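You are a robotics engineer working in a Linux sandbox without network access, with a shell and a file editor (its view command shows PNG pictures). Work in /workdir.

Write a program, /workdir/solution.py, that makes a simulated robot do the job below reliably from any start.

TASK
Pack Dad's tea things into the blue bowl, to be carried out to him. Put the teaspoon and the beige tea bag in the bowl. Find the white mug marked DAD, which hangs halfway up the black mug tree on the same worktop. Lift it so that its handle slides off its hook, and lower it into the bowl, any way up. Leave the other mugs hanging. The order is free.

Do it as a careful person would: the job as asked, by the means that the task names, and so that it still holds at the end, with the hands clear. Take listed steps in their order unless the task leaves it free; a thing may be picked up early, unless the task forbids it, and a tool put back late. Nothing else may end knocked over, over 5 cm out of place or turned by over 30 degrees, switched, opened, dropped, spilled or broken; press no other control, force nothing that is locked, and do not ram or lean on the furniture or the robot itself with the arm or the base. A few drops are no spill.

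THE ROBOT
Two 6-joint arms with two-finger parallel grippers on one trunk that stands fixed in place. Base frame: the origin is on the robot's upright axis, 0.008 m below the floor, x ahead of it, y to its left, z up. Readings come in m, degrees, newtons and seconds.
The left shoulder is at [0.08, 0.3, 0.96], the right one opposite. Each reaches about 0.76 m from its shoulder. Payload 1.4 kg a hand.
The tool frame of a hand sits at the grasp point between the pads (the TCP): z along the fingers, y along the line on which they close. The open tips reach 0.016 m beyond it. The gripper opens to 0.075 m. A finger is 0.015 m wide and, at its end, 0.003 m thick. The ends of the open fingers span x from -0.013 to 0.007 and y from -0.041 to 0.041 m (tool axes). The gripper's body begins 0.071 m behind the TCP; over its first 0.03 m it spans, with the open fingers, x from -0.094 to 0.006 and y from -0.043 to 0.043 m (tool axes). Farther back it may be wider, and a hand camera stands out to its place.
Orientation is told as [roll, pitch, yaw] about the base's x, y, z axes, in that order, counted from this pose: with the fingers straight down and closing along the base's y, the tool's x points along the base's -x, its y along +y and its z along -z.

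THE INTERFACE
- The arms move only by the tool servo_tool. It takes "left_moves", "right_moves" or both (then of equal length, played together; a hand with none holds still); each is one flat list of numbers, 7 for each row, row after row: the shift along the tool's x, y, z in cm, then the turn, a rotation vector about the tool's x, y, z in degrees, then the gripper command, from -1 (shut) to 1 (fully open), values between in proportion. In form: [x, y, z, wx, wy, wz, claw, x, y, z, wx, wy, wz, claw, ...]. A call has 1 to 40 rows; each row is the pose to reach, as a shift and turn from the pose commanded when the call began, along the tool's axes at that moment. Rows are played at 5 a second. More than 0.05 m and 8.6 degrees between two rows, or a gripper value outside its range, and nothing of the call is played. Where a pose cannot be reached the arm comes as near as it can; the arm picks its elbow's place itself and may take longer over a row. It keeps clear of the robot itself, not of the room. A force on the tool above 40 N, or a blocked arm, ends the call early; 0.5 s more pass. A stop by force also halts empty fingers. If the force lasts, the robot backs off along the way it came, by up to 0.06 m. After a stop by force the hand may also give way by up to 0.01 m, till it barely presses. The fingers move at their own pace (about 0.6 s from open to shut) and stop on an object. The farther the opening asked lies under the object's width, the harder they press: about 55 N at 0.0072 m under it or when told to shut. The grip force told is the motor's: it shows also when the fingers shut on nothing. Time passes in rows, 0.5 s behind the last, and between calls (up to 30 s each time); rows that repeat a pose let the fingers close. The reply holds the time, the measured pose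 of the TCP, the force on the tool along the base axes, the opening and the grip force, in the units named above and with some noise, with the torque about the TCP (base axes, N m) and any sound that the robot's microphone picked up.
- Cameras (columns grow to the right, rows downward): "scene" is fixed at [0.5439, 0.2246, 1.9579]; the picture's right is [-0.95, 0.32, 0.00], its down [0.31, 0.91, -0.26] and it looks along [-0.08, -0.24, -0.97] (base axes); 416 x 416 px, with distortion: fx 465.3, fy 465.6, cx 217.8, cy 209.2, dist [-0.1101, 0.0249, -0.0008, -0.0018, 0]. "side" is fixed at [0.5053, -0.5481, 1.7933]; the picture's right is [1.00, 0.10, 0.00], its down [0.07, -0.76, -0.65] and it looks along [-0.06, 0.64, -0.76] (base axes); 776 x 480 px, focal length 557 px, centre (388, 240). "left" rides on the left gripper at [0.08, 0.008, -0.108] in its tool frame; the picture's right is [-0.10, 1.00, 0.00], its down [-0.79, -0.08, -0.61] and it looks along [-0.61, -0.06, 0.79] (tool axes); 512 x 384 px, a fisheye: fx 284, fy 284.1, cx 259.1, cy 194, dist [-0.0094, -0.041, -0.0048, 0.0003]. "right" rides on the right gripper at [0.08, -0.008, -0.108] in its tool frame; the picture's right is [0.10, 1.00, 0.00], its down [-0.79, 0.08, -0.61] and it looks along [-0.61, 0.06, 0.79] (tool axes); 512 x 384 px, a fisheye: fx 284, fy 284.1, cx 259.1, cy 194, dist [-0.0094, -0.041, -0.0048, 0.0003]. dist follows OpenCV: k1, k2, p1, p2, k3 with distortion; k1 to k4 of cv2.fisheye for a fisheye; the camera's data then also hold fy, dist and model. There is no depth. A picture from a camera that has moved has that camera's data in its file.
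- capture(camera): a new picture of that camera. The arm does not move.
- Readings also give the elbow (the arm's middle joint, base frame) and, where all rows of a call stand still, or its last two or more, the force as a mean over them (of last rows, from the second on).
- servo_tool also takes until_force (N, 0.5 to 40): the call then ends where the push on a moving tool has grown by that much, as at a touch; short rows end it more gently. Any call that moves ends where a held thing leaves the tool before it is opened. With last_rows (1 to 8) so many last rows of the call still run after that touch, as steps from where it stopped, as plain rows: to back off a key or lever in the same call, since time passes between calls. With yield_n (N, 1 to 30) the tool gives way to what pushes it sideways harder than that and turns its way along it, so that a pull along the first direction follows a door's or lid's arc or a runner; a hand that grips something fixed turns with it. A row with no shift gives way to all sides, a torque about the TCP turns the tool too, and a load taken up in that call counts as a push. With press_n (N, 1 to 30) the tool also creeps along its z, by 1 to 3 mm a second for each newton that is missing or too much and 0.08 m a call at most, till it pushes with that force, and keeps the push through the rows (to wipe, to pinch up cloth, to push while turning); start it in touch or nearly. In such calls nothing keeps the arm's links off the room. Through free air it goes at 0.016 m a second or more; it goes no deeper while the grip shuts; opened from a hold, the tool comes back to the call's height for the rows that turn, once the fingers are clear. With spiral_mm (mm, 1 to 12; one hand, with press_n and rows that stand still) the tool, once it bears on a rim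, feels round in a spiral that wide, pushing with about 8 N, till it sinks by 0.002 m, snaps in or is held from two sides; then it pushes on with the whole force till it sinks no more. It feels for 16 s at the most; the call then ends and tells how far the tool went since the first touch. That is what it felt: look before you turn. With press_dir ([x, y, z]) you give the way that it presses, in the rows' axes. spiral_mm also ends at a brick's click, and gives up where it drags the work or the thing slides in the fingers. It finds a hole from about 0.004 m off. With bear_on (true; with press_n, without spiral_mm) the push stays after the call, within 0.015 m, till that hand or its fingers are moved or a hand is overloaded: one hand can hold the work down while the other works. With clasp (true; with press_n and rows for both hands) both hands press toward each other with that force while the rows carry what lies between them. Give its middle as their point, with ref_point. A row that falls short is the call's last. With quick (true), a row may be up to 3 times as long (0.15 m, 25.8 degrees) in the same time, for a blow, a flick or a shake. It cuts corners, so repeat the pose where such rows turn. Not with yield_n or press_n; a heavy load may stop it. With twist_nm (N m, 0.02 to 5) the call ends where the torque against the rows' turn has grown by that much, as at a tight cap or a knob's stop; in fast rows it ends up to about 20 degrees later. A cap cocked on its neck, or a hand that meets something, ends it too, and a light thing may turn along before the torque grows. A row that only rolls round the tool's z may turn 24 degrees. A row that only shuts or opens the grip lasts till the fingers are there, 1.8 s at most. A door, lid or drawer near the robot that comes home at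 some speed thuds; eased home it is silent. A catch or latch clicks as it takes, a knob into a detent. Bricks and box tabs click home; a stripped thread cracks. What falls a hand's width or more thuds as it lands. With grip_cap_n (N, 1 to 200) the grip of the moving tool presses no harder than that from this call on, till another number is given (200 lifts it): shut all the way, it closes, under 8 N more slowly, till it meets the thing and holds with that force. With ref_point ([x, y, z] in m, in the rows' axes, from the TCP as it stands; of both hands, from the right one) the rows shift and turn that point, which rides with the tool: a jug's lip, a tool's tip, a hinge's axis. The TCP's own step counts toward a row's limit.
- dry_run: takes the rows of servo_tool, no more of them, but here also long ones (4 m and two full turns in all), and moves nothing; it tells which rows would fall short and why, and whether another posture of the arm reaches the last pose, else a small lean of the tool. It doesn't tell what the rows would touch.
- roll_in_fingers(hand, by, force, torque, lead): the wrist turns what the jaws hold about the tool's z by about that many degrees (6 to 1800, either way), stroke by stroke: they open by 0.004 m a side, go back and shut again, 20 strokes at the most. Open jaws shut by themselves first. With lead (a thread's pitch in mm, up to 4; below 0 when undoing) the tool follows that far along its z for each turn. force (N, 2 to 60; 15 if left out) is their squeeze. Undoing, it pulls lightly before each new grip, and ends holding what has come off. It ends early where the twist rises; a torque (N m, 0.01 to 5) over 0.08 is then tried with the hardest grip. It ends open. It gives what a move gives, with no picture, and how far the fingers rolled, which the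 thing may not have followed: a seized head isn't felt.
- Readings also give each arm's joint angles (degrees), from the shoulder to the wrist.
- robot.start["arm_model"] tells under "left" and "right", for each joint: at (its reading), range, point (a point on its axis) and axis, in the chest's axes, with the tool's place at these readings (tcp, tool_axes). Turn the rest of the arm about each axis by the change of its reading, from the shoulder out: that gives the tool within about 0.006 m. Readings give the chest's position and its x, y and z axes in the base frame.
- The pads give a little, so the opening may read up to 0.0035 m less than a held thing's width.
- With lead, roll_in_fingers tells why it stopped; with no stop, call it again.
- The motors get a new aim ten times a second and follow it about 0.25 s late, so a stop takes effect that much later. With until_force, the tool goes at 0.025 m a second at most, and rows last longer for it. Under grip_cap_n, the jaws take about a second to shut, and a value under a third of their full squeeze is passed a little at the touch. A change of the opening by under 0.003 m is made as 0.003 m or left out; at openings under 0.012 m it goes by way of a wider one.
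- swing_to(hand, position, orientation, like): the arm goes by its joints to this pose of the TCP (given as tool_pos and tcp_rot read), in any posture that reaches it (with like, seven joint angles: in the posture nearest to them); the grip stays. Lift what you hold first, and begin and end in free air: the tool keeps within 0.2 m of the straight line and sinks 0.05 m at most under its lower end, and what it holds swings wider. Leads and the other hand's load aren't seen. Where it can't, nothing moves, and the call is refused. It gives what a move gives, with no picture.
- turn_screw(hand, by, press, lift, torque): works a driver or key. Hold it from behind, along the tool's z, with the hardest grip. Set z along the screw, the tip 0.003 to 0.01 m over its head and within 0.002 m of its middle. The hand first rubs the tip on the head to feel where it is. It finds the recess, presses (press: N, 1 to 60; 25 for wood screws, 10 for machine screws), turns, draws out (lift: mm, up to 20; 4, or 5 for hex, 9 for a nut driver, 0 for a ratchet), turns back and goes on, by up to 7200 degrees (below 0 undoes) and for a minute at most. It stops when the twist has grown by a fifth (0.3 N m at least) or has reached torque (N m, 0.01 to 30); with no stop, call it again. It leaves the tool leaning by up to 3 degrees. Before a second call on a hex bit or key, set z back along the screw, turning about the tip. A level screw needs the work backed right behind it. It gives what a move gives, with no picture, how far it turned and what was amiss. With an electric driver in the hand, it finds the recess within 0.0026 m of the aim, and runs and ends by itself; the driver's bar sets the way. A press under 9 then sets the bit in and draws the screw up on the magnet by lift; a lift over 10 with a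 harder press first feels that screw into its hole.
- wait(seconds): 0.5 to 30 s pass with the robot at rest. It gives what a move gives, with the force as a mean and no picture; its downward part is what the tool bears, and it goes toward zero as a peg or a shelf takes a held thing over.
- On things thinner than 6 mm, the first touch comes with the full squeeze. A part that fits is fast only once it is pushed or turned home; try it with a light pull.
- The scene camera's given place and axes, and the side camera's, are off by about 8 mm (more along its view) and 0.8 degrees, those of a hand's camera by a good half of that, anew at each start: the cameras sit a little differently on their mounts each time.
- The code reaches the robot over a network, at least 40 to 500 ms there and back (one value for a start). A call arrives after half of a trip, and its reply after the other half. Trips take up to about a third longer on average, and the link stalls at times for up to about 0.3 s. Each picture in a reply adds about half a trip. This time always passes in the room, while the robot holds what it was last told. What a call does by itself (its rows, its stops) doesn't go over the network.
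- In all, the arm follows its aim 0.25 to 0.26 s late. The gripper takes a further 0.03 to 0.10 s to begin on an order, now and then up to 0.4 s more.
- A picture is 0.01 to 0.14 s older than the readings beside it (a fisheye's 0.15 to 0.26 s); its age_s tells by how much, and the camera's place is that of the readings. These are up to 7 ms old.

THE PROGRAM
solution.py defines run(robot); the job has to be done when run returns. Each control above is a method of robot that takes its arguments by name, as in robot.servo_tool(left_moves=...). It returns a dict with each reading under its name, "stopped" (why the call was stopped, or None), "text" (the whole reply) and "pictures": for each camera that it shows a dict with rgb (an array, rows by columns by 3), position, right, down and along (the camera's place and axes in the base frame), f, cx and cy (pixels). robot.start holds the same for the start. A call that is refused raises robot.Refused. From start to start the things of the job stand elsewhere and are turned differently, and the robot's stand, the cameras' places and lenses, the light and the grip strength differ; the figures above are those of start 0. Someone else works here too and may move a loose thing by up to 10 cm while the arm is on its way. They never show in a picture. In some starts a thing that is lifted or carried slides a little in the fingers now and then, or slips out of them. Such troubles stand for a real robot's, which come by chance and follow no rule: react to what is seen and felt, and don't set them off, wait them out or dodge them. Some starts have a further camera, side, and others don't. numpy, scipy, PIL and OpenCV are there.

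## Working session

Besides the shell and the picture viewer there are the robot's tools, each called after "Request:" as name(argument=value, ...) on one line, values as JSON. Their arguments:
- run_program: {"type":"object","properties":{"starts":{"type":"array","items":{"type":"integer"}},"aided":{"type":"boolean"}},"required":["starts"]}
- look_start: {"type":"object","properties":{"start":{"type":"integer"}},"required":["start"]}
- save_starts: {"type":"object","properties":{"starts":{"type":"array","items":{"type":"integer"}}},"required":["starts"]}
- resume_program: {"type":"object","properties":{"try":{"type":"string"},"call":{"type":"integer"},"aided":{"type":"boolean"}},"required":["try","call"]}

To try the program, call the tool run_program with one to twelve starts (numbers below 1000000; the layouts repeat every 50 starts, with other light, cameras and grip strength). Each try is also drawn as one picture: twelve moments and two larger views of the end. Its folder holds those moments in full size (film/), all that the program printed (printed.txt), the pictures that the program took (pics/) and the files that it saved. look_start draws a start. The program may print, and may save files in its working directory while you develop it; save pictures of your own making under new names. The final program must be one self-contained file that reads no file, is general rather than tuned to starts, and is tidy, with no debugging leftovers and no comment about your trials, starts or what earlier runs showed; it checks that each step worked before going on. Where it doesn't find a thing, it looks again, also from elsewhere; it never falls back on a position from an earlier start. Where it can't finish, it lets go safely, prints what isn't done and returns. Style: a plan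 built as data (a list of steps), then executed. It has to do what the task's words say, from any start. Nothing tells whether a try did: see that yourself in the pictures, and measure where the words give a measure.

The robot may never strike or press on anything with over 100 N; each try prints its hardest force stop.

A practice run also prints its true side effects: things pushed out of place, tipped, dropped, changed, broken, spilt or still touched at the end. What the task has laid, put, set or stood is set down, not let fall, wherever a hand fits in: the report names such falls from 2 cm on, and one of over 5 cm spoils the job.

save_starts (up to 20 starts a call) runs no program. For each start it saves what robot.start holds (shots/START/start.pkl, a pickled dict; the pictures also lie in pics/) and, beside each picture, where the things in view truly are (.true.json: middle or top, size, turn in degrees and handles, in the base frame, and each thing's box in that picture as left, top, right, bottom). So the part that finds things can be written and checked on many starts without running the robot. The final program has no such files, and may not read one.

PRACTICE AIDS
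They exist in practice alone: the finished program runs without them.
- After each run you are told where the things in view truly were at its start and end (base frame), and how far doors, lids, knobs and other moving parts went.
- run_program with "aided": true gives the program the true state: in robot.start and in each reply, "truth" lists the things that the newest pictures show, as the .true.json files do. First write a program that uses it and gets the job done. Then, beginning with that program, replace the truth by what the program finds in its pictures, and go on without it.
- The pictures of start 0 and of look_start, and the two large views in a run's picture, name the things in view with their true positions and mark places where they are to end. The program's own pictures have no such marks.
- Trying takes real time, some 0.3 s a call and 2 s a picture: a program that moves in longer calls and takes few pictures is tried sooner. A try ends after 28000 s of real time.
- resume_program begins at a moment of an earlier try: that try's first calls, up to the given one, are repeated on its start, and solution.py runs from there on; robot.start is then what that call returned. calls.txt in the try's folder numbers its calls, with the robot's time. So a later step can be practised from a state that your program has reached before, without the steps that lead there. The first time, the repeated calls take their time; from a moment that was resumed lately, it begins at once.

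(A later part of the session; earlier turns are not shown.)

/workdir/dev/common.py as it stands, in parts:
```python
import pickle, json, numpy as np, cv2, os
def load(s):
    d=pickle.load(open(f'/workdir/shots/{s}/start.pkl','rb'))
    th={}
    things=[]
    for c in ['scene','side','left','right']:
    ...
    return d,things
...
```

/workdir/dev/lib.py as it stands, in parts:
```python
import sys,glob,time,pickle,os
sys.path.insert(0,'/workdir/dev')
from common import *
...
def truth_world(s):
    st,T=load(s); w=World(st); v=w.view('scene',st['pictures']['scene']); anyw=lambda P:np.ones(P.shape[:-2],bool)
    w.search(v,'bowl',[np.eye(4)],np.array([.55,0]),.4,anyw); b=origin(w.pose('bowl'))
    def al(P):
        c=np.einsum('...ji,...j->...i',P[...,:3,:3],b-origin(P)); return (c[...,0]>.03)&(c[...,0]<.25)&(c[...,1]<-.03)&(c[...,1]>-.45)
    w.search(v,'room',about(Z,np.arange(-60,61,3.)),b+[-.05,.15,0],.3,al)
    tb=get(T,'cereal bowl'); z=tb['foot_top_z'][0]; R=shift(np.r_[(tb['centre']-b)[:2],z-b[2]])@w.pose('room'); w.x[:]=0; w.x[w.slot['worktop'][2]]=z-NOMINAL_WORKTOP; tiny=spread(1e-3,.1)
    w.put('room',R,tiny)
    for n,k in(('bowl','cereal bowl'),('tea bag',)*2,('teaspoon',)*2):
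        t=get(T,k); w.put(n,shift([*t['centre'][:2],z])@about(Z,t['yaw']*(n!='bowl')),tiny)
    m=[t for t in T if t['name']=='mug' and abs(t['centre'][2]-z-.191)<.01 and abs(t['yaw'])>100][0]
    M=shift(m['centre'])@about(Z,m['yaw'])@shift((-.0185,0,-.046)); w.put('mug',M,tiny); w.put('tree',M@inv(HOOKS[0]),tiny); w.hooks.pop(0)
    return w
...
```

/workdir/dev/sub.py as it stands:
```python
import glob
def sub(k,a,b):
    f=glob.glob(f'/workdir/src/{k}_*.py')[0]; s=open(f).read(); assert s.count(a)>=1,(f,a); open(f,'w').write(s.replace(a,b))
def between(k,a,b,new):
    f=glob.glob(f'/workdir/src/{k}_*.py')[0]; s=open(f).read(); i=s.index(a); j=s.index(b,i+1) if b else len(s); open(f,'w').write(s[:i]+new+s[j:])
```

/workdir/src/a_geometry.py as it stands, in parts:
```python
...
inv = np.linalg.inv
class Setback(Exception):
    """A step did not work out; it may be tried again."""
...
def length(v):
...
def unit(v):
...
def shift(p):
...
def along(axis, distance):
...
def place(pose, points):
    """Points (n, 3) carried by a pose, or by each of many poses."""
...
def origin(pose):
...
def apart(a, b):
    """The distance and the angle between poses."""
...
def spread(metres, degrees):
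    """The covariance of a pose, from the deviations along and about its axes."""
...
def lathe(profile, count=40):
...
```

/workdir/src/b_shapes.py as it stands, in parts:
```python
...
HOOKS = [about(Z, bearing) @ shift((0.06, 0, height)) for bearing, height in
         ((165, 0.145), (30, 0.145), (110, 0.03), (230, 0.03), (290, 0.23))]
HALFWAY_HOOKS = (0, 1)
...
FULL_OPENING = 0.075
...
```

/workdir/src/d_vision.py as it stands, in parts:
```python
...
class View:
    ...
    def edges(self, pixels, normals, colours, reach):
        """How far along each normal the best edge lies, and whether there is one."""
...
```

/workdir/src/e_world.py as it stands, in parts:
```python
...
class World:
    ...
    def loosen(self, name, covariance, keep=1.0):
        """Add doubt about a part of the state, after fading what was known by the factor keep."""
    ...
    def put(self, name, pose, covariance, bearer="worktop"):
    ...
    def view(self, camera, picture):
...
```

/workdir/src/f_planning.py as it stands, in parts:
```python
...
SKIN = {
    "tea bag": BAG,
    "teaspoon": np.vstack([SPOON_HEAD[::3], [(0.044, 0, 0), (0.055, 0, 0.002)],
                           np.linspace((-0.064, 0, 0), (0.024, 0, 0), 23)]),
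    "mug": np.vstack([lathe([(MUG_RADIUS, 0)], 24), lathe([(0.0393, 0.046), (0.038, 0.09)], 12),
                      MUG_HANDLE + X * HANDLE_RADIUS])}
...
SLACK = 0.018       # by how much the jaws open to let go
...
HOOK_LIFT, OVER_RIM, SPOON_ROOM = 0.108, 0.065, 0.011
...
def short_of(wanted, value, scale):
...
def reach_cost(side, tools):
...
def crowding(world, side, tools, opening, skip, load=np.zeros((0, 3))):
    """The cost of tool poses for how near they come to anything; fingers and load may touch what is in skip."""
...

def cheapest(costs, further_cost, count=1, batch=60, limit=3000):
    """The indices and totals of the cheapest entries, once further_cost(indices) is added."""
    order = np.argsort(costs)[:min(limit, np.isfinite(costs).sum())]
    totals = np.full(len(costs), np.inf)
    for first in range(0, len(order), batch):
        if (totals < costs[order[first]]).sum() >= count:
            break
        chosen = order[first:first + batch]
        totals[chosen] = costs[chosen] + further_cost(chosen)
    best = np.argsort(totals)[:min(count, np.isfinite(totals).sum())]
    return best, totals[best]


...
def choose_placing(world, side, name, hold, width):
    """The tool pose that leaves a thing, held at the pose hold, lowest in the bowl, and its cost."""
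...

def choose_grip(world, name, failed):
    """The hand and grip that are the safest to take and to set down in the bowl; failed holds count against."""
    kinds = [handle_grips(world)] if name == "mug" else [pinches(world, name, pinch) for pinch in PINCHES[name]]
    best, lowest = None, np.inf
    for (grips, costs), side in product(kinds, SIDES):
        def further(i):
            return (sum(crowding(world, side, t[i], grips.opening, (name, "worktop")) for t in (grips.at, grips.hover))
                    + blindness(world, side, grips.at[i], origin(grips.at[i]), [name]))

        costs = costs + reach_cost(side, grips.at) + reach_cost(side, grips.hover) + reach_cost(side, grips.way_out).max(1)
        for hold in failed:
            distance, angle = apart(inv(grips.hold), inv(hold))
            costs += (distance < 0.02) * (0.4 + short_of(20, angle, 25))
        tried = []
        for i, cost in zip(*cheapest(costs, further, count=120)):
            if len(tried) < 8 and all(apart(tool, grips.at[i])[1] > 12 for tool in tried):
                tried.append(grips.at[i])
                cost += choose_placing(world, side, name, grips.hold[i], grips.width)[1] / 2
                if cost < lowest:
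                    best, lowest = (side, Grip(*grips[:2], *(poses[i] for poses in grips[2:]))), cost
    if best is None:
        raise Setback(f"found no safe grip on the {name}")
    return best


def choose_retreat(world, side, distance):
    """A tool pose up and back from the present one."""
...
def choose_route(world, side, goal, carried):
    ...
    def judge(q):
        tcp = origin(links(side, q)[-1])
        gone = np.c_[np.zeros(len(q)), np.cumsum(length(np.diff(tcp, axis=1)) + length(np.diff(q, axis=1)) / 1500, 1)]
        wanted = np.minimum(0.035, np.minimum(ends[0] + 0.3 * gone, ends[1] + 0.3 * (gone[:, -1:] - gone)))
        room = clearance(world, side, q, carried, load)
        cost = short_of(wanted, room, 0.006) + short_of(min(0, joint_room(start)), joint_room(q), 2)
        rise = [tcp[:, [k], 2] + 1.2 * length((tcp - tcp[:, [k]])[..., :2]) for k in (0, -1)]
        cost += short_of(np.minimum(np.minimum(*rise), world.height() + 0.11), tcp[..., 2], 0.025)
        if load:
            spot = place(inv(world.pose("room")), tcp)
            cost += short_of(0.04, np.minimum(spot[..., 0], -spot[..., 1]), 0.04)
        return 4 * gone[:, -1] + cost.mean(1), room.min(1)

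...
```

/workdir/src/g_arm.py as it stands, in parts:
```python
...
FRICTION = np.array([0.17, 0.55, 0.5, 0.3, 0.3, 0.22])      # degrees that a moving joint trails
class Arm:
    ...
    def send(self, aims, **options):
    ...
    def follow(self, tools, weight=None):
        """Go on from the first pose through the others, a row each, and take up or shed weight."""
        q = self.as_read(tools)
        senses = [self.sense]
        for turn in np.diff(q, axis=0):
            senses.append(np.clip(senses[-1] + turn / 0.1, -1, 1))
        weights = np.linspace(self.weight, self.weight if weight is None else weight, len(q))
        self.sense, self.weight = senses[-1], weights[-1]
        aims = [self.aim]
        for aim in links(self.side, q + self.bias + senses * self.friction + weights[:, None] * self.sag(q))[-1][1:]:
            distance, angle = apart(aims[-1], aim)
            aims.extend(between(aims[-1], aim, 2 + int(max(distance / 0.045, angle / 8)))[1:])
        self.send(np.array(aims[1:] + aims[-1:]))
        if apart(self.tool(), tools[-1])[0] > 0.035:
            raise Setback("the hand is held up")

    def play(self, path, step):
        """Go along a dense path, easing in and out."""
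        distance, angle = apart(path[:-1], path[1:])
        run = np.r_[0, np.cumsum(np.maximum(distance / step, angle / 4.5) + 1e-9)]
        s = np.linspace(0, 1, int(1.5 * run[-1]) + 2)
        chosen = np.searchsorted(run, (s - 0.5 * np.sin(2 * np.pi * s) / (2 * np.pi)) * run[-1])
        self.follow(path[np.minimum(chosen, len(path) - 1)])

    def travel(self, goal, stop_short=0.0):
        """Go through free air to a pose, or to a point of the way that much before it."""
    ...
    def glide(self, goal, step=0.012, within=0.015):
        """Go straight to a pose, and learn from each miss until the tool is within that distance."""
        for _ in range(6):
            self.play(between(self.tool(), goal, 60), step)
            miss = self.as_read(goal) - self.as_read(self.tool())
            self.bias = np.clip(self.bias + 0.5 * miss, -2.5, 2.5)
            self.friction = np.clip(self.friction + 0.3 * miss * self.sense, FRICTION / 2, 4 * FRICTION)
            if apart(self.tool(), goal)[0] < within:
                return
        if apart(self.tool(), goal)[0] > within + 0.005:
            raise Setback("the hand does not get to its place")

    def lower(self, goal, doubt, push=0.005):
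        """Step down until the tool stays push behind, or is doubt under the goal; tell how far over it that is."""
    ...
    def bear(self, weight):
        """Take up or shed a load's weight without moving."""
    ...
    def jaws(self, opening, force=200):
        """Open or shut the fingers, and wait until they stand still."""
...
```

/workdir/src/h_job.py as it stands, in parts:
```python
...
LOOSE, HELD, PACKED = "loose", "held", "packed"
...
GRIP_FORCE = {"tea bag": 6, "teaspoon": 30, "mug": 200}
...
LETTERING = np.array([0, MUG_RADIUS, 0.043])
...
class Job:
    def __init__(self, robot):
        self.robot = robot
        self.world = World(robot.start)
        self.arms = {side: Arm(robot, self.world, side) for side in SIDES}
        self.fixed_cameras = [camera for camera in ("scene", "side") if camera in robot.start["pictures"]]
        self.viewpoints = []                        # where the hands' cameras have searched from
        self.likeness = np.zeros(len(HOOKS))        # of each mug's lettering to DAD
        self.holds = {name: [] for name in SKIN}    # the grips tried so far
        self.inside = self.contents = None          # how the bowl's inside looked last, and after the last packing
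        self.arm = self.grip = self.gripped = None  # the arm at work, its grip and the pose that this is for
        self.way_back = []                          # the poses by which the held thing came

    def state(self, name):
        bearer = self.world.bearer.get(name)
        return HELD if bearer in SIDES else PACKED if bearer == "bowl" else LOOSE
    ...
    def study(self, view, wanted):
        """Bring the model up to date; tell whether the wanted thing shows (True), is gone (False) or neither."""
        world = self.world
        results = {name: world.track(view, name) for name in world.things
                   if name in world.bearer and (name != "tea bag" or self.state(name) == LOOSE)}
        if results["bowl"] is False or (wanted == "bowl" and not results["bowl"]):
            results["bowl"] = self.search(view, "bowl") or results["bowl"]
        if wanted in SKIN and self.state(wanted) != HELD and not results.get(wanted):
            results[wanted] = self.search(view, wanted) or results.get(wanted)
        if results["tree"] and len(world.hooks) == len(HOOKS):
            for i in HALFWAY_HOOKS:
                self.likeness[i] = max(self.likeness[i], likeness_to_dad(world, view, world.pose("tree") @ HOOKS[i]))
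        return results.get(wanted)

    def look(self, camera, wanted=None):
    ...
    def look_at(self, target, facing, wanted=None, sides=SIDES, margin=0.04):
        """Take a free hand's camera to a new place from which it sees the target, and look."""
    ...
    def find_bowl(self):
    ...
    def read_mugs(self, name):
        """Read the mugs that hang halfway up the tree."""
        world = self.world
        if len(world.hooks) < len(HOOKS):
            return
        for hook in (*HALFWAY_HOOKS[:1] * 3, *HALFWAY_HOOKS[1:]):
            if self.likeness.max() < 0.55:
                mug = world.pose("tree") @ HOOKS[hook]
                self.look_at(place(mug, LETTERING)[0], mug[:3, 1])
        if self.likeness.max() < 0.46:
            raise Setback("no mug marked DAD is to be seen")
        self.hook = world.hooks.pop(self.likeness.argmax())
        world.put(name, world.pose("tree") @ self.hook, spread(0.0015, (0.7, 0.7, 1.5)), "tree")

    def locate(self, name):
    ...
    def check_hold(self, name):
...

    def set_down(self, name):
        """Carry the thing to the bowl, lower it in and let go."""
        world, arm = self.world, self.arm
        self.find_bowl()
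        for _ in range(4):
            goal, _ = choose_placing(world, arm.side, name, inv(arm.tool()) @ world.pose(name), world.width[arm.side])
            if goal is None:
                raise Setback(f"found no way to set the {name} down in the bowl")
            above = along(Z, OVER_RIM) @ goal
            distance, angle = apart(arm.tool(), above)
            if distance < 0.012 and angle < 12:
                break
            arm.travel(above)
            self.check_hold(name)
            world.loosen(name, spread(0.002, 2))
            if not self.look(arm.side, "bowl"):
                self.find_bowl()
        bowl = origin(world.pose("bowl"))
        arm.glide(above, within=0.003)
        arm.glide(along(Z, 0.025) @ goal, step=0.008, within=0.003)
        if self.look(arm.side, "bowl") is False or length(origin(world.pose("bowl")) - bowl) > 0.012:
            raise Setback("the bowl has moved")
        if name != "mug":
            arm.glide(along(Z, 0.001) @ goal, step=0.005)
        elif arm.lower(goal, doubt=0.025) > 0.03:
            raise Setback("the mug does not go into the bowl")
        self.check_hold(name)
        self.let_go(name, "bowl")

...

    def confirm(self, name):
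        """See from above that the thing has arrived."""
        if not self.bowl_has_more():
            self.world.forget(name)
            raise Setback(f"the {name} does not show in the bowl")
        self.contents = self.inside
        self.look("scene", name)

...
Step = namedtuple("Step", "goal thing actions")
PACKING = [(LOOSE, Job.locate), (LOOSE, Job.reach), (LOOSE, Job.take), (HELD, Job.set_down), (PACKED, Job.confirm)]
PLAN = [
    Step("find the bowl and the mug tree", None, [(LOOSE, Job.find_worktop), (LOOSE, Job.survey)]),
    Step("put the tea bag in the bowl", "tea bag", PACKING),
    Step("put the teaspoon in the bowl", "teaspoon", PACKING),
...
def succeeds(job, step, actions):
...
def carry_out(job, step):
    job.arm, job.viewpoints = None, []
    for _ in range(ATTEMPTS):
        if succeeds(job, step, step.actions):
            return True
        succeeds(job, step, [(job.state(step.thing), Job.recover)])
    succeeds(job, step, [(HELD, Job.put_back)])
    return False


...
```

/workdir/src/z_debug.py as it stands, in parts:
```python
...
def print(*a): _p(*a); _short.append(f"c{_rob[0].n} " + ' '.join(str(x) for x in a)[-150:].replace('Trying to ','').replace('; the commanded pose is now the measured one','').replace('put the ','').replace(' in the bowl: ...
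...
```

View /workdir/start0/pics/000_side.png

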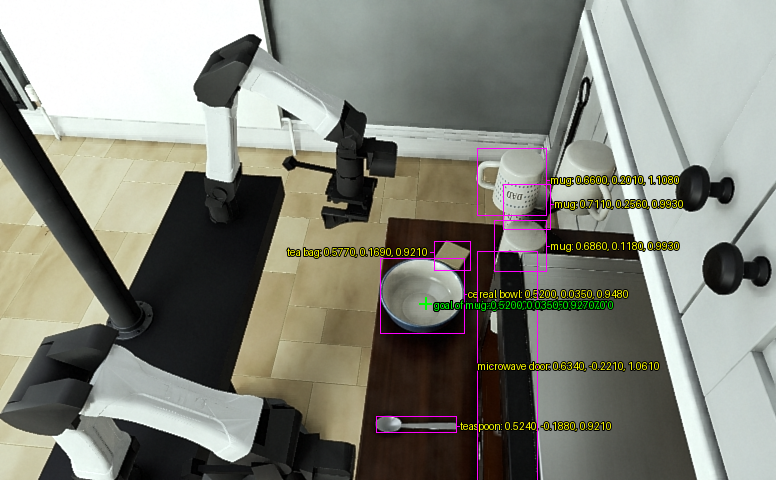

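```bash
cd /workdir && cp -r src /tmp/src_bak1 && cat > /tmp/e1.py <<'EOF'
import sys; sys.path.insert(0,'/workdir/dev')
from sub import *
sub('f','''def cheapest(''','''def overhang(world, points):
    """The cost of having a load near or beyond the worktop's edges."""
    spot = place(inv(world.pose("room")), points)
    return short_of(0.04, np.minimum(spot[..., 0], -spot[..., 1]), 0.04)


def cheapest(''')
sub('f','''            spot = place(inv(world.pose("room")), tcp)
            cost += short_of(0.04, np.minimum(spot[..., 0], -spot[..., 1]), 0.04)
''','''            cost += overhang(world, tcp)
''')
sub('f','''def choose_grip(''','''def choose_approach(world, side, name, above):
    """A tool pose level with the one above the bowl, the held thing beside the bowl and the bowl in view."""
    bowl, tool = origin(world.pose("bowl")), world.tool(side)
    load = place(inv(tool) @ world.pose(name), SKIN[name])
    ways = lathe([(0.12, 0), (0.15, 0)], 24)
    tools = shift(ways) @ above
    aside = length((place(tools, load) - bowl)[..., :2]).min(1)
    ahead = unit(origin(inv(tools @ world.mount[side]) @ shift(bowl)))[:, 2]
    costs = (reach_cost(side, tools) + short_of(0.085, aside, 0.015) + short_of(0.85, ahead, 0.15)
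             + 4 * overhang(world, origin(tools)) + apart(tools, tool)[0] / 0.05)
    for part in (0.35, 0.7, 1):
        costs += crowding(world, side, shift(part * ways) @ above, world.width[side], [name], load)
    return tools[costs.argmin()] if np.isfinite(costs.min()) else above


def choose_grip(''')
sub('g','''        self.send(np.array(aims[1:] + aims[-1:]))
        if apart(self.tool(), tools[-1])[0] > 0.035:
            raise Setback("the hand is held up")
''','''        self.send(np.array(aims[1:] + aims[-1:]))

    def check_arrival(self, goal, within):
        """Stop pushing if the tool has not come that near to the goal."""
        if apart(self.tool(), goal)[0] > within:
            self.friction, self.bias = FRICTION, np.zeros(6)
            self.follow(np.array([self.tool()] * 2))
            raise Setback("the hand does not get to its place")
''')
sub('g','''        self.follow(path[np.minimum(chosen, len(path) - 1)])
''','''        self.follow(path[np.minimum(chosen, len(path) - 1)])
        self.check_arrival(path[-1], 0.035)
''')
sub('g','''        if apart(self.tool(), goal)[0] > within + 0.005:
            raise Setback("the hand does not get to its place")

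    def lower''','''        self.check_arrival(goal, within + 0.005)

    def lower''')
between('h','    def set_down(','    def confirm(','''    def carry(self, name):
        """Bring the thing to the bowl, looking at the bowl until the placing that is chosen stays the same."""
        world, arm = self.world, self.arm
        self.find_bowl()
        for moves in range(4):
            goal, _ = choose_placing(world, arm.side, name, inv(arm.tool()) @ world.pose(name), world.width[arm.side])
            if goal is None:
                raise Setback(f"found no way to set the {name} down in the bowl")
            self.placing = shift(-origin(world.pose("bowl"))) @ goal
            above = along(Z, OVER_RIM) @ goal
            near = above if name == "mug" else choose_approach(world, arm.side, name, above)
            distance, angle = apart(arm.tool(), near)
            if moves and distance < 0.012 and angle < 12:
                return
            arm.travel(near)
            self.check_hold(name)
            world.loosen(name, spread(0.002, 2))
            if not self.look(arm.side, "bowl"):
                self.find_bowl()

    def over_placing(self, height):
        return shift(origin(self.world.pose("bowl")) + height * Z) @ self.placing

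    def set_down(self, name):
        """Take the thing over the rim, lower it into the bowl and let go."""
        arm = self.arm
        above, low = self.over_placing(OVER_RIM), self.over_placing(0.025)
        if name == "mug":
            arm.glide(above, within=0.003)
        else:
            arm.play(np.vstack([between(arm.tool(), above, 60), between(above, low, 30)]), 0.022)
        arm.glide(low, step=0.008, within=0.003)
        if self.look(arm.side, "bowl") is False or apart(self.over_placing(0.025), low)[0] > 0.012:
            raise Setback("the bowl has moved")
        if name != "mug":
            arm.glide(self.over_placing(0.001), step=0.005)
        elif arm.lower(self.over_placing(0), doubt=0.025) > 0.03:
            raise Setback("the mug does not go into the bowl")
        self.check_hold(name)
        self.let_go(name, "bowl")

    def let_go(self, name, bearer="worktop"):
        self.arm.bear(0.0)
        self.world.put(name, self.world.pose(name), spread(0.008, 10), bearer)
        self.arm.jaws(min(self.world.width[self.arm.side] + SLACK, FULL_OPENING), GRIP_FORCE[name])
        self.arm.glide(choose_retreat(self.world, self.arm.side, 0.07))

    def put_back(self, name):
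        """Leave the held thing where it was taken."""
        arm = self.arm
        if len(self.way_back) > len(self.grip.way_out):
            arm.travel(self.way_back[-1])
        for pose in self.way_back[:0:-1]:
            arm.glide(pose, within=0.005)
        arm.glide(along(Z, 0.012) @ self.way_back[0], step=0.008)
        arm.lower(self.way_back[0], doubt=0.01)
        self.let_go(name)

    def lay_down(self, name):
        """Leave the held thing on whatever is under it."""
        height = place(self.world.pose(name), SKIN[name])[:, 2].min() - self.world.height()
        self.arm.lower(along(Z, -height) @ self.arm.tool(), doubt=0.005)
        self.let_go(name)

''')
sub('h','''        self.way_back = []                          # the poses by which the held thing came
''','''        self.way_back = []                          # the poses by which the held thing came
        self.placing = None                         # the tool's pose that sets it down, from the bowl's foot
        self.hook = None                            # where on the tree the mug marked DAD hangs
''')
sub('h','''PACKING = [(LOOSE, Job.locate), (LOOSE, Job.reach), (LOOSE, Job.take), (HELD, Job.set_down), (PACKED, Job.confirm)]
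''','''PACKING = [(LOOSE, Job.locate), (LOOSE, Job.reach), (LOOSE, Job.take),
           (HELD, Job.carry), (HELD, Job.set_down), (PACKED, Job.confirm)]
GIVING_UP = [(HELD, Job.put_back), (HELD, Job.lay_down), (HELD, Job.let_go)]
''')
sub('h','''    succeeds(job, step, [(HELD, Job.put_back)])
''','''    for action in GIVING_UP:
        succeeds(job, step, [action])
''')
# mug lost: expect it on its hook first
sub('h','''        if len(world.hooks) < len(HOOKS):
            return
        for hook in (*HALFWAY_HOOKS[:1] * 3, *HALFWAY_HOOKS[1:]):
            if self.likeness.max() < 0.55:
                mug = world.pose("tree") @ HOOKS[hook]
                self.look_at(place(mug, LETTERING)[0], mug[:3, 1])
        if self.likeness.max() < 0.46:
            raise Setback("no mug marked DAD is to be seen")
        self.hook = world.hooks.pop(self.likeness.argmax())
        world.put(name, world.pose("tree") @ self.hook, spread(0.0015, (0.7, 0.7, 1.5)), "tree")
''','''        if self.hook is None:
            for hook in (*HALFWAY_HOOKS[:1] * 3, *HALFWAY_HOOKS[1:]):
                if self.likeness.max() < 0.55:
                    mug = world.pose("tree") @ HOOKS[hook]
                    self.look_at(place(mug, LETTERING)[0], mug[:3, 1])
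            if self.likeness.max() < 0.46:
                raise Setback("no mug marked DAD is to be seen")
            self.hook = world.hooks.pop(self.likeness.argmax())
        if name not in world.bearer:
            doubt = spread(0.0015, (0.7, 0.7, 1.5)) * (25 if self.holds[name] else 1)
            world.put(name, world.pose("tree") @ self.hook, doubt, "tree")
''')
sub('h','''"""Read the mugs that hang halfway up the tree."""''','''"""Read the mugs that hang halfway up the tree, and expect the one marked DAD on its hook."""''')
sub('h','''if results["tree"] and len(world.hooks) == len(HOOKS):''','''if results["tree"] and self.hook is None:''')
EOF
python3 /tmp/e1.py && ./mk && cat > dev/u14.py <<'EOF'
from lib import *
for s in sys.argv[1:]:
    w=truth_world(int(s)); t=time.time(); out=s
    for name in ('tea bag','teaspoon'):
        side,g=choose_grip(w,name,[]); r0=w.reading[side]
        w.reading[side]=g.hover; w.width[side]=g.width; w.put(name,g.hover@g.hold,spread(.001,1),side)
        P,c=choose_placing(w,side,name,g.hold,g.width); A=along(Z,OVER_RIM)@P; S=choose_approach(w,side,name,A)
        b=origin(w.pose('bowl'))
        out+=f" | {side[0]} off{apart(S,A)[0]*1000:.0f} d{apart(S,g.hover)[0]*1000:.0f} aside{length((place(S@g.hold,SKIN[name])-b)[:,:2]).min()*1000:.0f} ang{np.degrees(np.arccos(unit(place(inv(S@w.mount[side]),b[None]))[0,2])):.0f} x{place(inv(w.pose('room')),origin(S)[None])[0,0]*1000:.0f}"
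        w.put(name,P@g.hold,spread(.001,1),'bowl'); w.reading[side]=r0
    print(out,flush=True)
EOF
cd dev && ./par u14.py
```

```text
0 | l off150 d55 aside119 ang36 x80 | r off150 d107 aside70 ang24 x107
1 | l off150 d77 aside114 ang31 x82 | l off120 d293 aside137 ang54 x8
2 | r off120 d82 aside89 ang47 x19 | r off150 d58 aside97 ang41 x32
3 | l off150 d81 aside115 ang36 x76 | r off150 d83 aside116 ang36 x69
4 | l off150 d41 aside115 ang35 x78 | r off120 d129 aside80 ang17 x22
5 | l off150 d72 aside113 ang24 x88 | r off150 d62 aside89 ang28 x109
6 | l off120 d66 aside89 ang34 x104 | l off120 d320 aside75 ang33 x46
7 | l off120 d46 aside85 ang33 x115 | r off120 d77 aside78 ang42 x43
8 | l off150 d55 aside114 ang26 x58 | r off150 d101 aside103 ang39 x76
9 | l off150 d90 aside115 ang38 x65 | r off150 d87 aside83 ang33 x51
10 | l off150 d34 aside119 ang35 x89 | r off120 d115 aside136 ang49 x25
11 | l off150 d33 aside115 ang20 x40 | r off150 d156 aside83 ang31 x50
12 | l off150 d33 aside113 ang23 x101 | r off150 d137 aside116 ang41 x51
13 | l off150 d49 aside115 ang35 x71 | r off150 d113 aside89 ang28 x120
14 | l off150 d32 aside114 ang30 x88 | l off120 d60 aside90 ang34 x27
15 | l off150 d33 aside114 ang24 x31 | r off150 d178 aside116 ang38 x49
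16 | l off120 d76 aside96 ang41 x56 | r off150 d90 aside126 ang12 x54
17 | l off150 d43 aside113 ang19 x53 | l off120 d260 aside77 ang43 x56
18 | l off120 d80 aside84 ang28 x72 | r off120 d121 aside75 ang38 x32
19 | l off150 d46 aside113 ang24 x72 | r off150 d58 aside85 ang33 x83
20 | l off150 d40 aside114 ang31 x46 | r off120 d61 aside75 ang42 x43
21 | l off120 d44 aside85 ang28 x79 | l off150 d83 aside103 ang43 x54
22 | l off150 d43 aside115 ang31 x58 | r off150 d102 aside82 ang36 x27
23 | r off120 d50 aside89 ang51 x22 | r off120 d84 aside89 ang22 x44
24 | l off150 d41 aside114 ang25 x42 | r off120 d83 aside110 ang40 x70
25 | l off150 d47 aside113 ang28 x94 | r off120 d114 aside114 ang50 x38
26 | l off120 d33 aside85 ang19 x68 | r off150 d60 aside82 ang33 x61
27 | l off120 d73 aside89 ang38 x116 | r off120 d85 aside91 ang12 x37
28 | l off150 d50 aside114 ang18 x87 | r off150 d67 aside85 ang37 x77
29 | l off120 d48 aside83 ang28 x46 | l off120 d289 aside129 ang53 x18
30 | l off120 d66 aside89 ang43 x62 | l off120 d373 aside97 ang4 x46
31 | l off120 d55 aside89 ang36 x85 | r off150 d156 aside103 ang37 x42
32 | l off150 d73 aside115 ang31 x67 | r off120 d85 aside135 ang55 x29
33 | l off150 d31 aside114 ang30 x87 | l off150 d133 aside81 ang51 x14
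34 | l off150 d121 aside114 ang26 x59 | l off150 d131 aside65 ang45 x22
35 | l off150 d46 aside114 ang17 x68 | l off120 d381 aside86 ang7 x56
36 | l off150 d82 aside115 ang29 x51 | r off150 d132 aside101 ang41 x50
37 | r off120 d114 aside89 ang41 x36 | r off120 d75 aside129 ang40 x63
38 | l off150 d54 aside126 ang11 x111 | r off120 d130 aside89 ang41 x40
39 | l off120 d41 aside89 ang33 x87 | r off120 d148 aside129 ang46 x50
40 | l off150 d55 aside114 ang32 x94 | r off120 d175 aside87 ang35 x26
41 | l off120 d51 aside89 ang17 x41 | l off150 d69 aside125 ang13 x48
42 | l off150 d38 aside113 ang26 x108 | r off120 d59 aside129 ang41 x61
43 | l off120 d35 aside90 ang19 x87 | r off150 d80 aside103 ang40 x39
44 | l off150 d139 aside117 ang25 x68 | r off150 d88 aside116 ang41 x69
45 | l off150 d67 aside114 ang29 x96 | l off120 d291 aside87 ang9 x34
46 | l off150 d32 aside113 ang21 x44 | r off120 d129 aside77 ang44 x38
47 | l off150 d56 aside119 ang38 x93 | r off120 d168 aside91 ang49 x41
48 | l off150 d54 aside115 ang19 x57 | r off120 d117 aside110 ang43 x28
49 | l off120 d112 aside89 ang44 x35 | r off150 d91 aside103 ang38 x33
```

```bash
cd /workdir && cat > /tmp/e2.py <<'EOF'
import sys; sys.path.insert(0,'/workdir/dev')
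from sub import *
between('f','    ways = lathe([(0.12, 0), (0.15, 0)], 24)','def choose_grip(','''    ways = lathe([(0, 0), (0.12, 0), (0.15, 0)], 24)
    tools = shift(ways) @ above
    points = place(tools, load)
    ahead = unit(origin(inv(tools @ world.mount[side]) @ shift(bowl)))[:, 2]
    costs = (reach_cost(side, tools) + apart(tools, tool)[0] / 0.05 + short_of(0.85, ahead, 0.15)
             + short_of(0.085, length((points - bowl)[..., :2]).min(1), 0.015) + 20 * overhang(world, points).mean(1))
    for part in (0.35, 0.7, 1):
        costs += crowding(world, side, shift(part * ways) @ above, world.width[side], [name], load)
    return tools[costs.argmin()]


''')
EOF
python3 /tmp/e2.py && ./mk && sed -i "s/origin(S)\[None\]/origin(S@g.hold)[None]/" dev/u14.py && cd dev && ./par u14.py | awk '{gsub(/[a-z]/,"",$0); print}' | awk '{b=b" "$7; s=s" "$13; a=a" "$11; g=g" "$12} END{print "bag x",b; print "spoon x",s; print "aside",a; print "ang",g}'
```

```text
bag x  86 116 86 87 87 87 109 122 68 76 94 84 106 81 91 80 65 65 77 76 93 85 71 85 89 96 74 133 90 85 68 92 75 93 64 72 98 68 113 92 101 75 113 90 75 103 88 91 62 83
spoon x  112 56 40 68 34 116 64 89 96 107 80 104 81 128 74 89 66 109 66 94 52 73 82 63 91 47 77 48 89 51 28 99 78 198 70 34 74 63 45 84 79 70 89 99 87 72 43 45 60 91
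aside  70 130 97 116 80 89 75 78 103 103 136 103 86 89 112 101 126 88 80 85 82 103 82 89 110 114 82 91 85 110 90 118 130 126 85 78 101 129 89 110 87 96 110 89 116 78 77 91 89 114
ang  24 60 41 36 17 28 33 42 39 38 49 37 40 28 39 44 12 48 50 33 53 43 36 22 40 50 33 12 37 57 2 44 62 25 8 8 41 40 41 50 35 14 45 45 41 7 44 49 46 45
```

Request:
run_program(starts=[17,43,29,34,30,23], aided=true)

```text
start 17: the program ran to its end; ended at 362 s after 193 calls; force stops 0; side effects: tea bag was let fall 4 cm into its place; picture: runs/019_start17/film.png
truly, at the start (base frame, m): teaspoon middle [0.594, -0.027, 0.922], turned 107.0 degrees; cereal bowl middle [0.524, 0.143, 0.949], turned -88.0 degrees; tea bag middle [0.46, 0.275, 0.922], turned 65.0 degrees; mug middle [0.651, 0.269, 1.11], turned 167.0 degrees; microwave stop button middle [0.635, -0.365, 0.966], slid to -0.0 (shut 0.0, open 0.002); microwave start button middle [0.637, -0.409, 0.966], slid to -0.0 (shut 0.0, open 0.002); microwave time dial middle [0.627, -0.387, 1.067], turned to 0.0 degrees (shut 0.0, open 330.0); mug middle [0.68, 0.187, 0.995], turned -128.0 degrees; microwave door middle [0.643, -0.147, 1.062], turned to 0.0 degrees (shut 0.0, open 100.0); mug middle [0.699, 0.325, 0.995], turned 112.0 degrees; mug tree middle [0.729, 0.251, 1.126], turned -88.0 degrees
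truly, at the end (base frame, m): teaspoon middle [0.537, 0.162, 0.962], turned -169.0 degrees; cereal bowl middle [0.523, 0.141, 0.949], turned -84.0 degrees; tea bag middle [0.525, 0.142, 0.929], turned 90.0 degrees; mug middle [0.513, 0.129, 0.996], turned 106.0 degrees; microwave time dial middle [0.627, -0.387, 1.067], turned to 0.0 degrees (shut 0.0, open 330.0); microwave door middle [0.643, -0.147, 1.062], turned to -0.0 degrees (shut 0.0, open 100.0); microwave stop button middle [0.635, -0.365, 0.966], slid to -0.0 (shut 0.0, open 0.002); mug middle [0.68, 0.187, 0.995], turned -128.0 degrees; microwave start button middle [0.637, -0.409, 0.966], slid to -0.0 (shut 0.0, open 0.002)
truly, parts that move: microwave stop button slides from 0 (shut) to 2 (open) mm: -0 at the start, -0 to -0 on the way, -0 at the end; microwave start button slides from 0 (shut) to 2 (open) mm: -0 at the start, -0 to -0 on the way, -0 at the end; microwave time dial turns from 0 (shut) to 330 (open) degrees: 0 at the start, 0 to 0 on the way, 0 at the end; microwave door turns from 0 (shut) to 100 (open) degrees: 0 at the start, 0 to 0 on the way, -0 at the end; microwave turntable turns from 0 (shut) to 90 (open) degrees: 0 at the start, 0 to 0 on the way, 0 at the end; pan cupboard door turns from 0 (shut) to 108 (open) degrees: 0 at the start, 0 to 0 on the way, 0 at the end
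c34 tea bag: stopped in row 11 (left hand): the held thing left the tool
c40 tea bag: found no safe grip on the tea bag
c42 tea bag: found no safe grip on the tea bag
c44 tea bag: found no safe grip on the tea bag
c46 tea bag: found no safe grip on the tea bag
c48 tea bag: found no safe grip on the tea bag
c50 tea bag: found no safe grip on the tea bag
c52 tea bag: found no safe grip on the tea bag
c54 tea bag: found no safe grip on the tea bag
c56 tea bag: found no safe grip on the tea bag
c74 teaspoon: the teaspoon is not in the fingers
c101 teaspoon: found no clear way for the arm
c103 teaspoon: stopped in row 8 (left hand): the held thing left the tool
c105 teaspoon: the teaspoon is not in the fingers
c193 Not done: tea bag in the bowl
chg0.00 gap-2 bag:l t15 l0 s0 w46 gap-2 gap-1 oon:l t40 l4 s45 w21 gap-1 oon:l t40 l0 s15 w8 chg0.60 dad[0.76 0.  ] mug:l t91 l-0 s0 w10 gap-6 chg0.92

start 43: the program ran to its end; ended at 262 s after 117 calls; force stops 0; side effects: none; picture: runs/019_start43/film.png
truly, at the start (base frame, m): teaspoon middle [0.686, -0.173, 0.919], turned -141.0 degrees; cereal bowl middle [0.579, -0.02, 0.946], turned -45.0 degrees; tea bag middle [0.496, 0.069, 0.919], turned -143.0 degrees; mug middle [0.587, 0.159, 1.107], turned -150.0 degrees; mug middle [0.584, 0.234, 0.992], turned 155.0 degrees; mug tree middle [0.657, 0.199, 1.123], turned -45.0 degrees; mug middle [0.664, 0.119, 0.992], turned -85.0 degrees; mug middle [0.678, 0.277, 1.107], turned 75.0 degrees
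truly, at the end (base frame, m): teaspoon middle [0.565, 0.031, 0.966], turned -126.0 degrees; cereal bowl middle [0.576, -0.018, 0.946], turned -40.0 degrees; tea bag middle [0.577, -0.017, 0.928], turned -116.0 degrees; mug middle [0.577, -0.031, 0.984], turned -126.0 degrees; mug middle [0.584, 0.234, 0.992], turned 155.0 degrees; mug middle [0.678, 0.277, 1.107], turned 75.0 degrees; mug tree middle [0.657, 0.199, 1.123], turned -45.0 degrees; mug middle [0.664, 0.119, 0.992], turned -85.0 degrees
truly, parts that move: microwave door turns from 0 (shut) to 100 (open) degrees: 0 at the start, 0 to 0 on the way, 0 at the end; microwave turntable turns from 0 (shut) to 90 (open) degrees: 0 at the start, 0 to 0 on the way, 0 at the end; microwave time dial turns from 0 (shut) to 330 (open) degrees: 0 at the start, 0 to 0 on the way, 0 at the end; microwave stop button slides from 0 (shut) to 2 (open) mm: -0 at the start, -0 to -0 on the way, -0 at the end; microwave start button slides from 0 (shut) to 2 (open) mm: -0 at the start, -0 to -0 on the way, -0 at the end; pan cupboard door turns from 0 (shut) to 108 (open) degrees: 0 at the start, 0 to 0 on the way, 0 at the end
chg0.00 gap-1 bag:l t35 l-0 s0 w46 chg0.64 gap-2 oon:r t50 l0 s0 w6 chg0.23 dad[0.69 0.  ] mug:r t91 l0 s0 w10 gap2 chg0.88

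start 29: the program ran to its end; ended at 278 s after 138 calls; force stops 0; side effects: none; picture: runs/019_start29/film.png
truly, at the start (base frame, m): teaspoon middle [0.573, -0.109, 0.915], turned -43.0 degrees; cereal bowl middle [0.595, 0.042, 0.943], turned -101.0 degrees; tea bag middle [0.629, 0.19, 0.915], turned 78.0 degrees; mug middle [0.764, 0.179, 1.103], turned 160.0 degrees; microwave stop button middle [0.671, -0.49, 0.959], slid to -0.0 (shut 0.0, open 0.002); microwave door middle [0.704, -0.274, 1.056], turned to 0.0 degrees (shut 0.0, open 100.0); microwave start button middle [0.667, -0.533, 0.959], slid to -0.0 (shut 0.0, open 0.002); microwave time dial middle [0.66, -0.511, 1.06], turned to 0.0 degrees (shut 0.0, open 330.0); mug middle [0.818, 0.229, 0.988], turned 105.0 degrees
truly, at the end (base frame, m): teaspoon middle [0.613, 0.074, 0.958], turned -72.0 degrees; cereal bowl middle [0.594, 0.043, 0.943], turned -99.0 degrees; tea bag middle [0.593, 0.042, 0.922], turned 77.0 degrees; mug middle [0.567, 0.047, 0.991], turned 178.0 degrees; microwave door middle [0.704, -0.274, 1.056], turned to 0.0 degrees (shut 0.0, open 100.0)
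truly, parts that move: microwave stop button slides from 0 (shut) to 2 (open) mm: -0 at the start, -0 to -0 on the way, -0 at the end; microwave door turns from 0 (shut) to 100 (open) degrees: 0 at the start, 0 to 0 on the way, 0 at the end; microwave start button slides from 0 (shut) to 2 (open) mm: -0 at the start, -0 to -0 on the way, -0 at the end; microwave time dial turns from 0 (shut) to 330 (open) degrees: 0 at the start, 0 to 0 on the way, 0 at the end; microwave turntable turns from 0 (shut) to 90 (open) degrees: 0 at the start, 0 to 0 on the way, 0 at the end; pan cupboard door turns from 0 (shut) to 108 (open) degrees: 0 at the start, 0 to 0 on the way, 0 at the end
c57 teaspoon: the teaspoon is not in the fingers
chg0.00 gap0 bag:l t35 l0 s0 w45 chg0.44 gap-1 gap-1 oon:l t45 l-0 s15 w8 chg0.70 dad[0.6 0. ] mug:l t91 l0 s0 w10 gap15 chg0.92

start 34: the program ran to its end; ended at 243 s after 128 calls; force stops 0; side effects: none; picture: runs/019_start34/film.png
truly, at the start (base frame, m): teaspoon middle [0.588, -0.065, 0.904], turned -9.0 degrees; cereal bowl middle [0.538, 0.114, 0.931], turned -83.0 degrees; tea bag middle [0.582, 0.35, 0.904], turned -101.0 degrees; mug middle [0.656, 0.249, 1.092], turned 172.0 degrees; microwave stop button middle [0.68, -0.318, 0.947], slid to -0.0 (shut 0.0, open 0.002); microwave start button middle [0.685, -0.362, 0.947], slid to -0.0 (shut 0.0, open 0.002); microwave time dial middle [0.674, -0.341, 1.049], turned to 0.0 degrees (shut 0.0, open 330.0); microwave door middle [0.672, -0.1, 1.044], turned to 0.0 degrees (shut 0.0, open 100.0); mug middle [0.7, 0.31, 0.977], turned 117.0 degrees; mug middle [0.691, 0.17, 0.977], turned -123.0 degrees; bakeware cupboard door middle [0.554, -0.438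, 0.5], turned to 0.0 degrees (shut 0.0, open 108.0); mug tree middle [0.735, 0.237, 1.108], turned -83.0 degrees
truly, at the end (base frame, m): teaspoon middle [0.551, 0.066, 0.952], turned 53.0 degrees; cereal bowl middle [0.538, 0.114, 0.931], turned -84.0 degrees; tea bag middle [0.539, 0.114, 0.911], turned -76.0 degrees; mug middle [0.526, 0.118, 0.97], turned -158.0 degrees; microwave time dial middle [0.674, -0.341, 1.049], turned to 0.0 degrees (shut 0.0, open 330.0); microwave door middle [0.672, -0.1, 1.044], turned to 0.0 degrees (shut 0.0, open 100.0); microwave stop button middle [0.68, -0.318, 0.947], slid to -0.0 (shut 0.0, open 0.002)
truly, parts that move: microwave stop button slides from 0 (shut) to 2 (open) mm: -0 at the start, -0 to -0 on the way, -0 at the end; microwave start button slides from 0 (shut) to 2 (open) mm: -0 at the start, -0 to -0 on the way, -0 at the end; microwave time dial turns from 0 (shut) to 330 (open) degrees: 0 at the start, 0 to 0 on the way, 0 at the end; microwave door turns from 0 (shut) to 100 (open) degrees: 0 at the start, 0 to 0 on the way, 0 at the end; bakeware cupboard door turns from 0 (shut) to 108 (open) degrees: 0 at the start, 0 to 0 on the way, 0 at the end; microwave turntable turns from 0 (shut) to 90 (open) degrees: 0 at the start, 0 to 0 on the way, 0 at the end; pan cupboard door turns from 0 (shut) to 108 (open) degrees: 0 at the start, 0 to 0 on the way, 0 at the end
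c45 teaspoon: the teaspoon lies otherwise than the grip was planned for
chg0.00 gap1 bag:l t25 l0 s0 w46 chg0.41 gap-1 oon:l t50 l0 s0 w7 chg0.26 dad[0.79 0.  ] mug:l t90 l0 s0 w10 gap-0 chg0.89

start 30: the program ran to its end; ended at 256 s after 124 calls; force stops 0; side effects: none; picture: runs/019_start30/film.png
truly, at the start (base frame, m): teaspoon middle [0.561, -0.099, 0.909], turned -69.0 degrees; cereal bowl middle [0.548, 0.139, 0.936], turned 1.0 degrees; tea bag middle [0.577, 0.298, 0.909], turned -47.0 degrees; mug middle [0.702, 0.281, 1.096], turned 167.0 degrees; microwave stop button middle [0.689, -0.36, 0.952], slid to -0.0 (shut 0.0, open 0.002); microwave start button middle [0.69, -0.404, 0.952], slid to -0.0 (shut 0.0, open 0.002); microwave time dial middle [0.68, -0.382, 1.054], turned to 0.0 degrees (shut 0.0, open 330.0); mug middle [0.732, 0.199, 0.981], turned -128.0 degrees; mug middle [0.75, 0.338, 0.981], turned 112.0 degrees; microwave door middle [0.696, -0.142, 1.049], turned to 0.0 degrees (shut 0.0, open 100.0); mug tree middle [0.78, 0.263, 1.112], turned -88.0 degrees; bakeware cupboard door middle [0.554, -0.471, 0.504], turned to 0.0 degrees (shut 0.0, open 108.0)
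truly, at the end (base frame, m): teaspoon middle [0.57, 0.172, 0.951], turned -78.0 degrees; cereal bowl middle [0.548, 0.139, 0.936], turned 1.0 degrees; tea bag middle [0.546, 0.139, 0.915], turned -43.0 degrees; mug middle [0.553, 0.133, 0.989], turned 167.0 degrees; microwave time dial middle [0.68, -0.382, 1.054], turned to 0.0 degrees (shut 0.0, open 330.0); microwave door middle [0.696, -0.142, 1.049], turned to 0.0 degrees (shut 0.0, open 100.0)
truly, parts that move: microwave stop button slides from 0 (shut) to 2 (open) mm: -0 at the start, -0 to -0 on the way, -0 at the end; microwave start button slides from 0 (shut) to 2 (open) mm: -0 at the start, -0 to -0 on the way, -0 at the end; microwave time dial turns from 0 (shut) to 330 (open) degrees: 0 at the start, 0 to 0 on the way, 0 at the end; microwave door turns from 0 (shut) to 100 (open) degrees: 0 at the start, 0 to 0 on the way, 0 at the end; bakeware cupboard door turns from 0 (shut) to 108 (open) degrees: 0 at the start, 0 to 0 on the way, 0 at the end; microwave turntable turns from 0 (shut) to 90 (open) degrees: 0 at the start, 0 to 0 on the way, 0 at the end; pan cupboard door turns from 0 (shut) to 108 (open) degrees: 0 at the start, 0 to 0 on the way, 0 at the end
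chg0.00 gap-0 bag:l t30 l0 s0 w47 chg0.41 gap-2 oon:l t45 l0 s15 w8 chg0.28 dad[0.63 0.36] mug:l t90 l0 s0 w10 gap5 chg0.86

start 23: the program ran to its end; ended at 401 s after 184 calls; force stops 0; side effects: none; picture: runs/019_start23/film.png
truly, at the start (base frame, m): teaspoon middle [0.605, -0.165, 0.911], turned -10.0 degrees; cereal bowl middle [0.555, -0.056, 0.939], turned -89.0 degrees; tea bag middle [0.523, 0.084, 0.911], turned -74.0 degrees; mug middle [0.685, 0.067, 1.099], turned 166.0 degrees; microwave door middle [0.668, -0.369, 1.052], turned to 0.0 degrees (shut 0.0, open 100.0); microwave stop button middle [0.655, -0.586, 0.955], slid to -0.0 (shut 0.0, open 0.002); mug middle [0.735, 0.123, 0.984], turned 111.0 degrees; pan cupboard door middle [0.51, -0.173, 0.507], turned to 0.0 degrees (shut 0.0, open 108.0); microwave start button middle [0.656, -0.63, 0.955], slid to -0.0 (shut 0.0, open 0.002); microwave time dial middle [0.647, -0.609, 1.056], turned to 0.0 degrees (shut 0.0, open 330.0); mug middle [0.713, -0.015, 0.984], turned -129.0 degrees
truly, at the end (base frame, m): teaspoon middle [0.619, -0.146, 0.911], turned 4.0 degrees; cereal bowl middle [0.605, -0.101, 0.939], turned -88.0 degrees; tea bag middle [0.606, -0.102, 0.918], turned -45.0 degrees; mug middle [0.596, -0.101, 0.973], turned 166.0 degrees; microwave door middle [0.668, -0.369, 1.052], turned to 0.0 degrees (shut 0.0, open 100.0)
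truly, parts that move: microwave door turns from 0 (shut) to 100 (open) degrees: 0 at the start, 0 to 0 on the way, 0 at the end; microwave stop button slides from 0 (shut) to 2 (open) mm: -0 at the start, -0 to -0 on the way, -0 at the end; pan cupboard door turns from 0 (shut) to 108 (open) degrees: 0 at the start, 0 to 0 on the way, 0 at the end; microwave start button slides from 0 (shut) to 2 (open) mm: -0 at the start, -0 to -0 on the way, -0 at the end; microwave time dial turns from 0 (shut) to 330 (open) degrees: 0 at the start, 0 to 0 on the way, 0 at the end; microwave turntable turns from 0 (shut) to 90 (open) degrees: 0 at the start, 0 to 0 on the way, 0 at the end
c27 tea bag: the tea bag is not in the fingers
c84 teaspoon: the teaspoon is not in the fingers
c100 teaspoon: found no safe grip on the teaspoon
c107 teaspoon: found no safe grip on the teaspoon
c112 teaspoon: found no safe grip on the teaspoon
c117 teaspoon: found no safe grip on the teaspoon
c122 teaspoon: found no safe grip on the teaspoon
c127 teaspoon: found no safe grip on the teaspoon
c132 teaspoon: found no safe grip on the teaspoon
c137 teaspoon: found no safe grip on the teaspoon
c142 teaspoon: found no safe grip on the teaspoon
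c184 Not done: teaspoon in the bowl
chg0.00 gap-1 gap0 bag:r t45 l0 s0 w45 chg0.50 gap-3 chg0.02 dad[0.69 0.39] mug:l t91 l0 s0 w10 gap5 chg0.90
```

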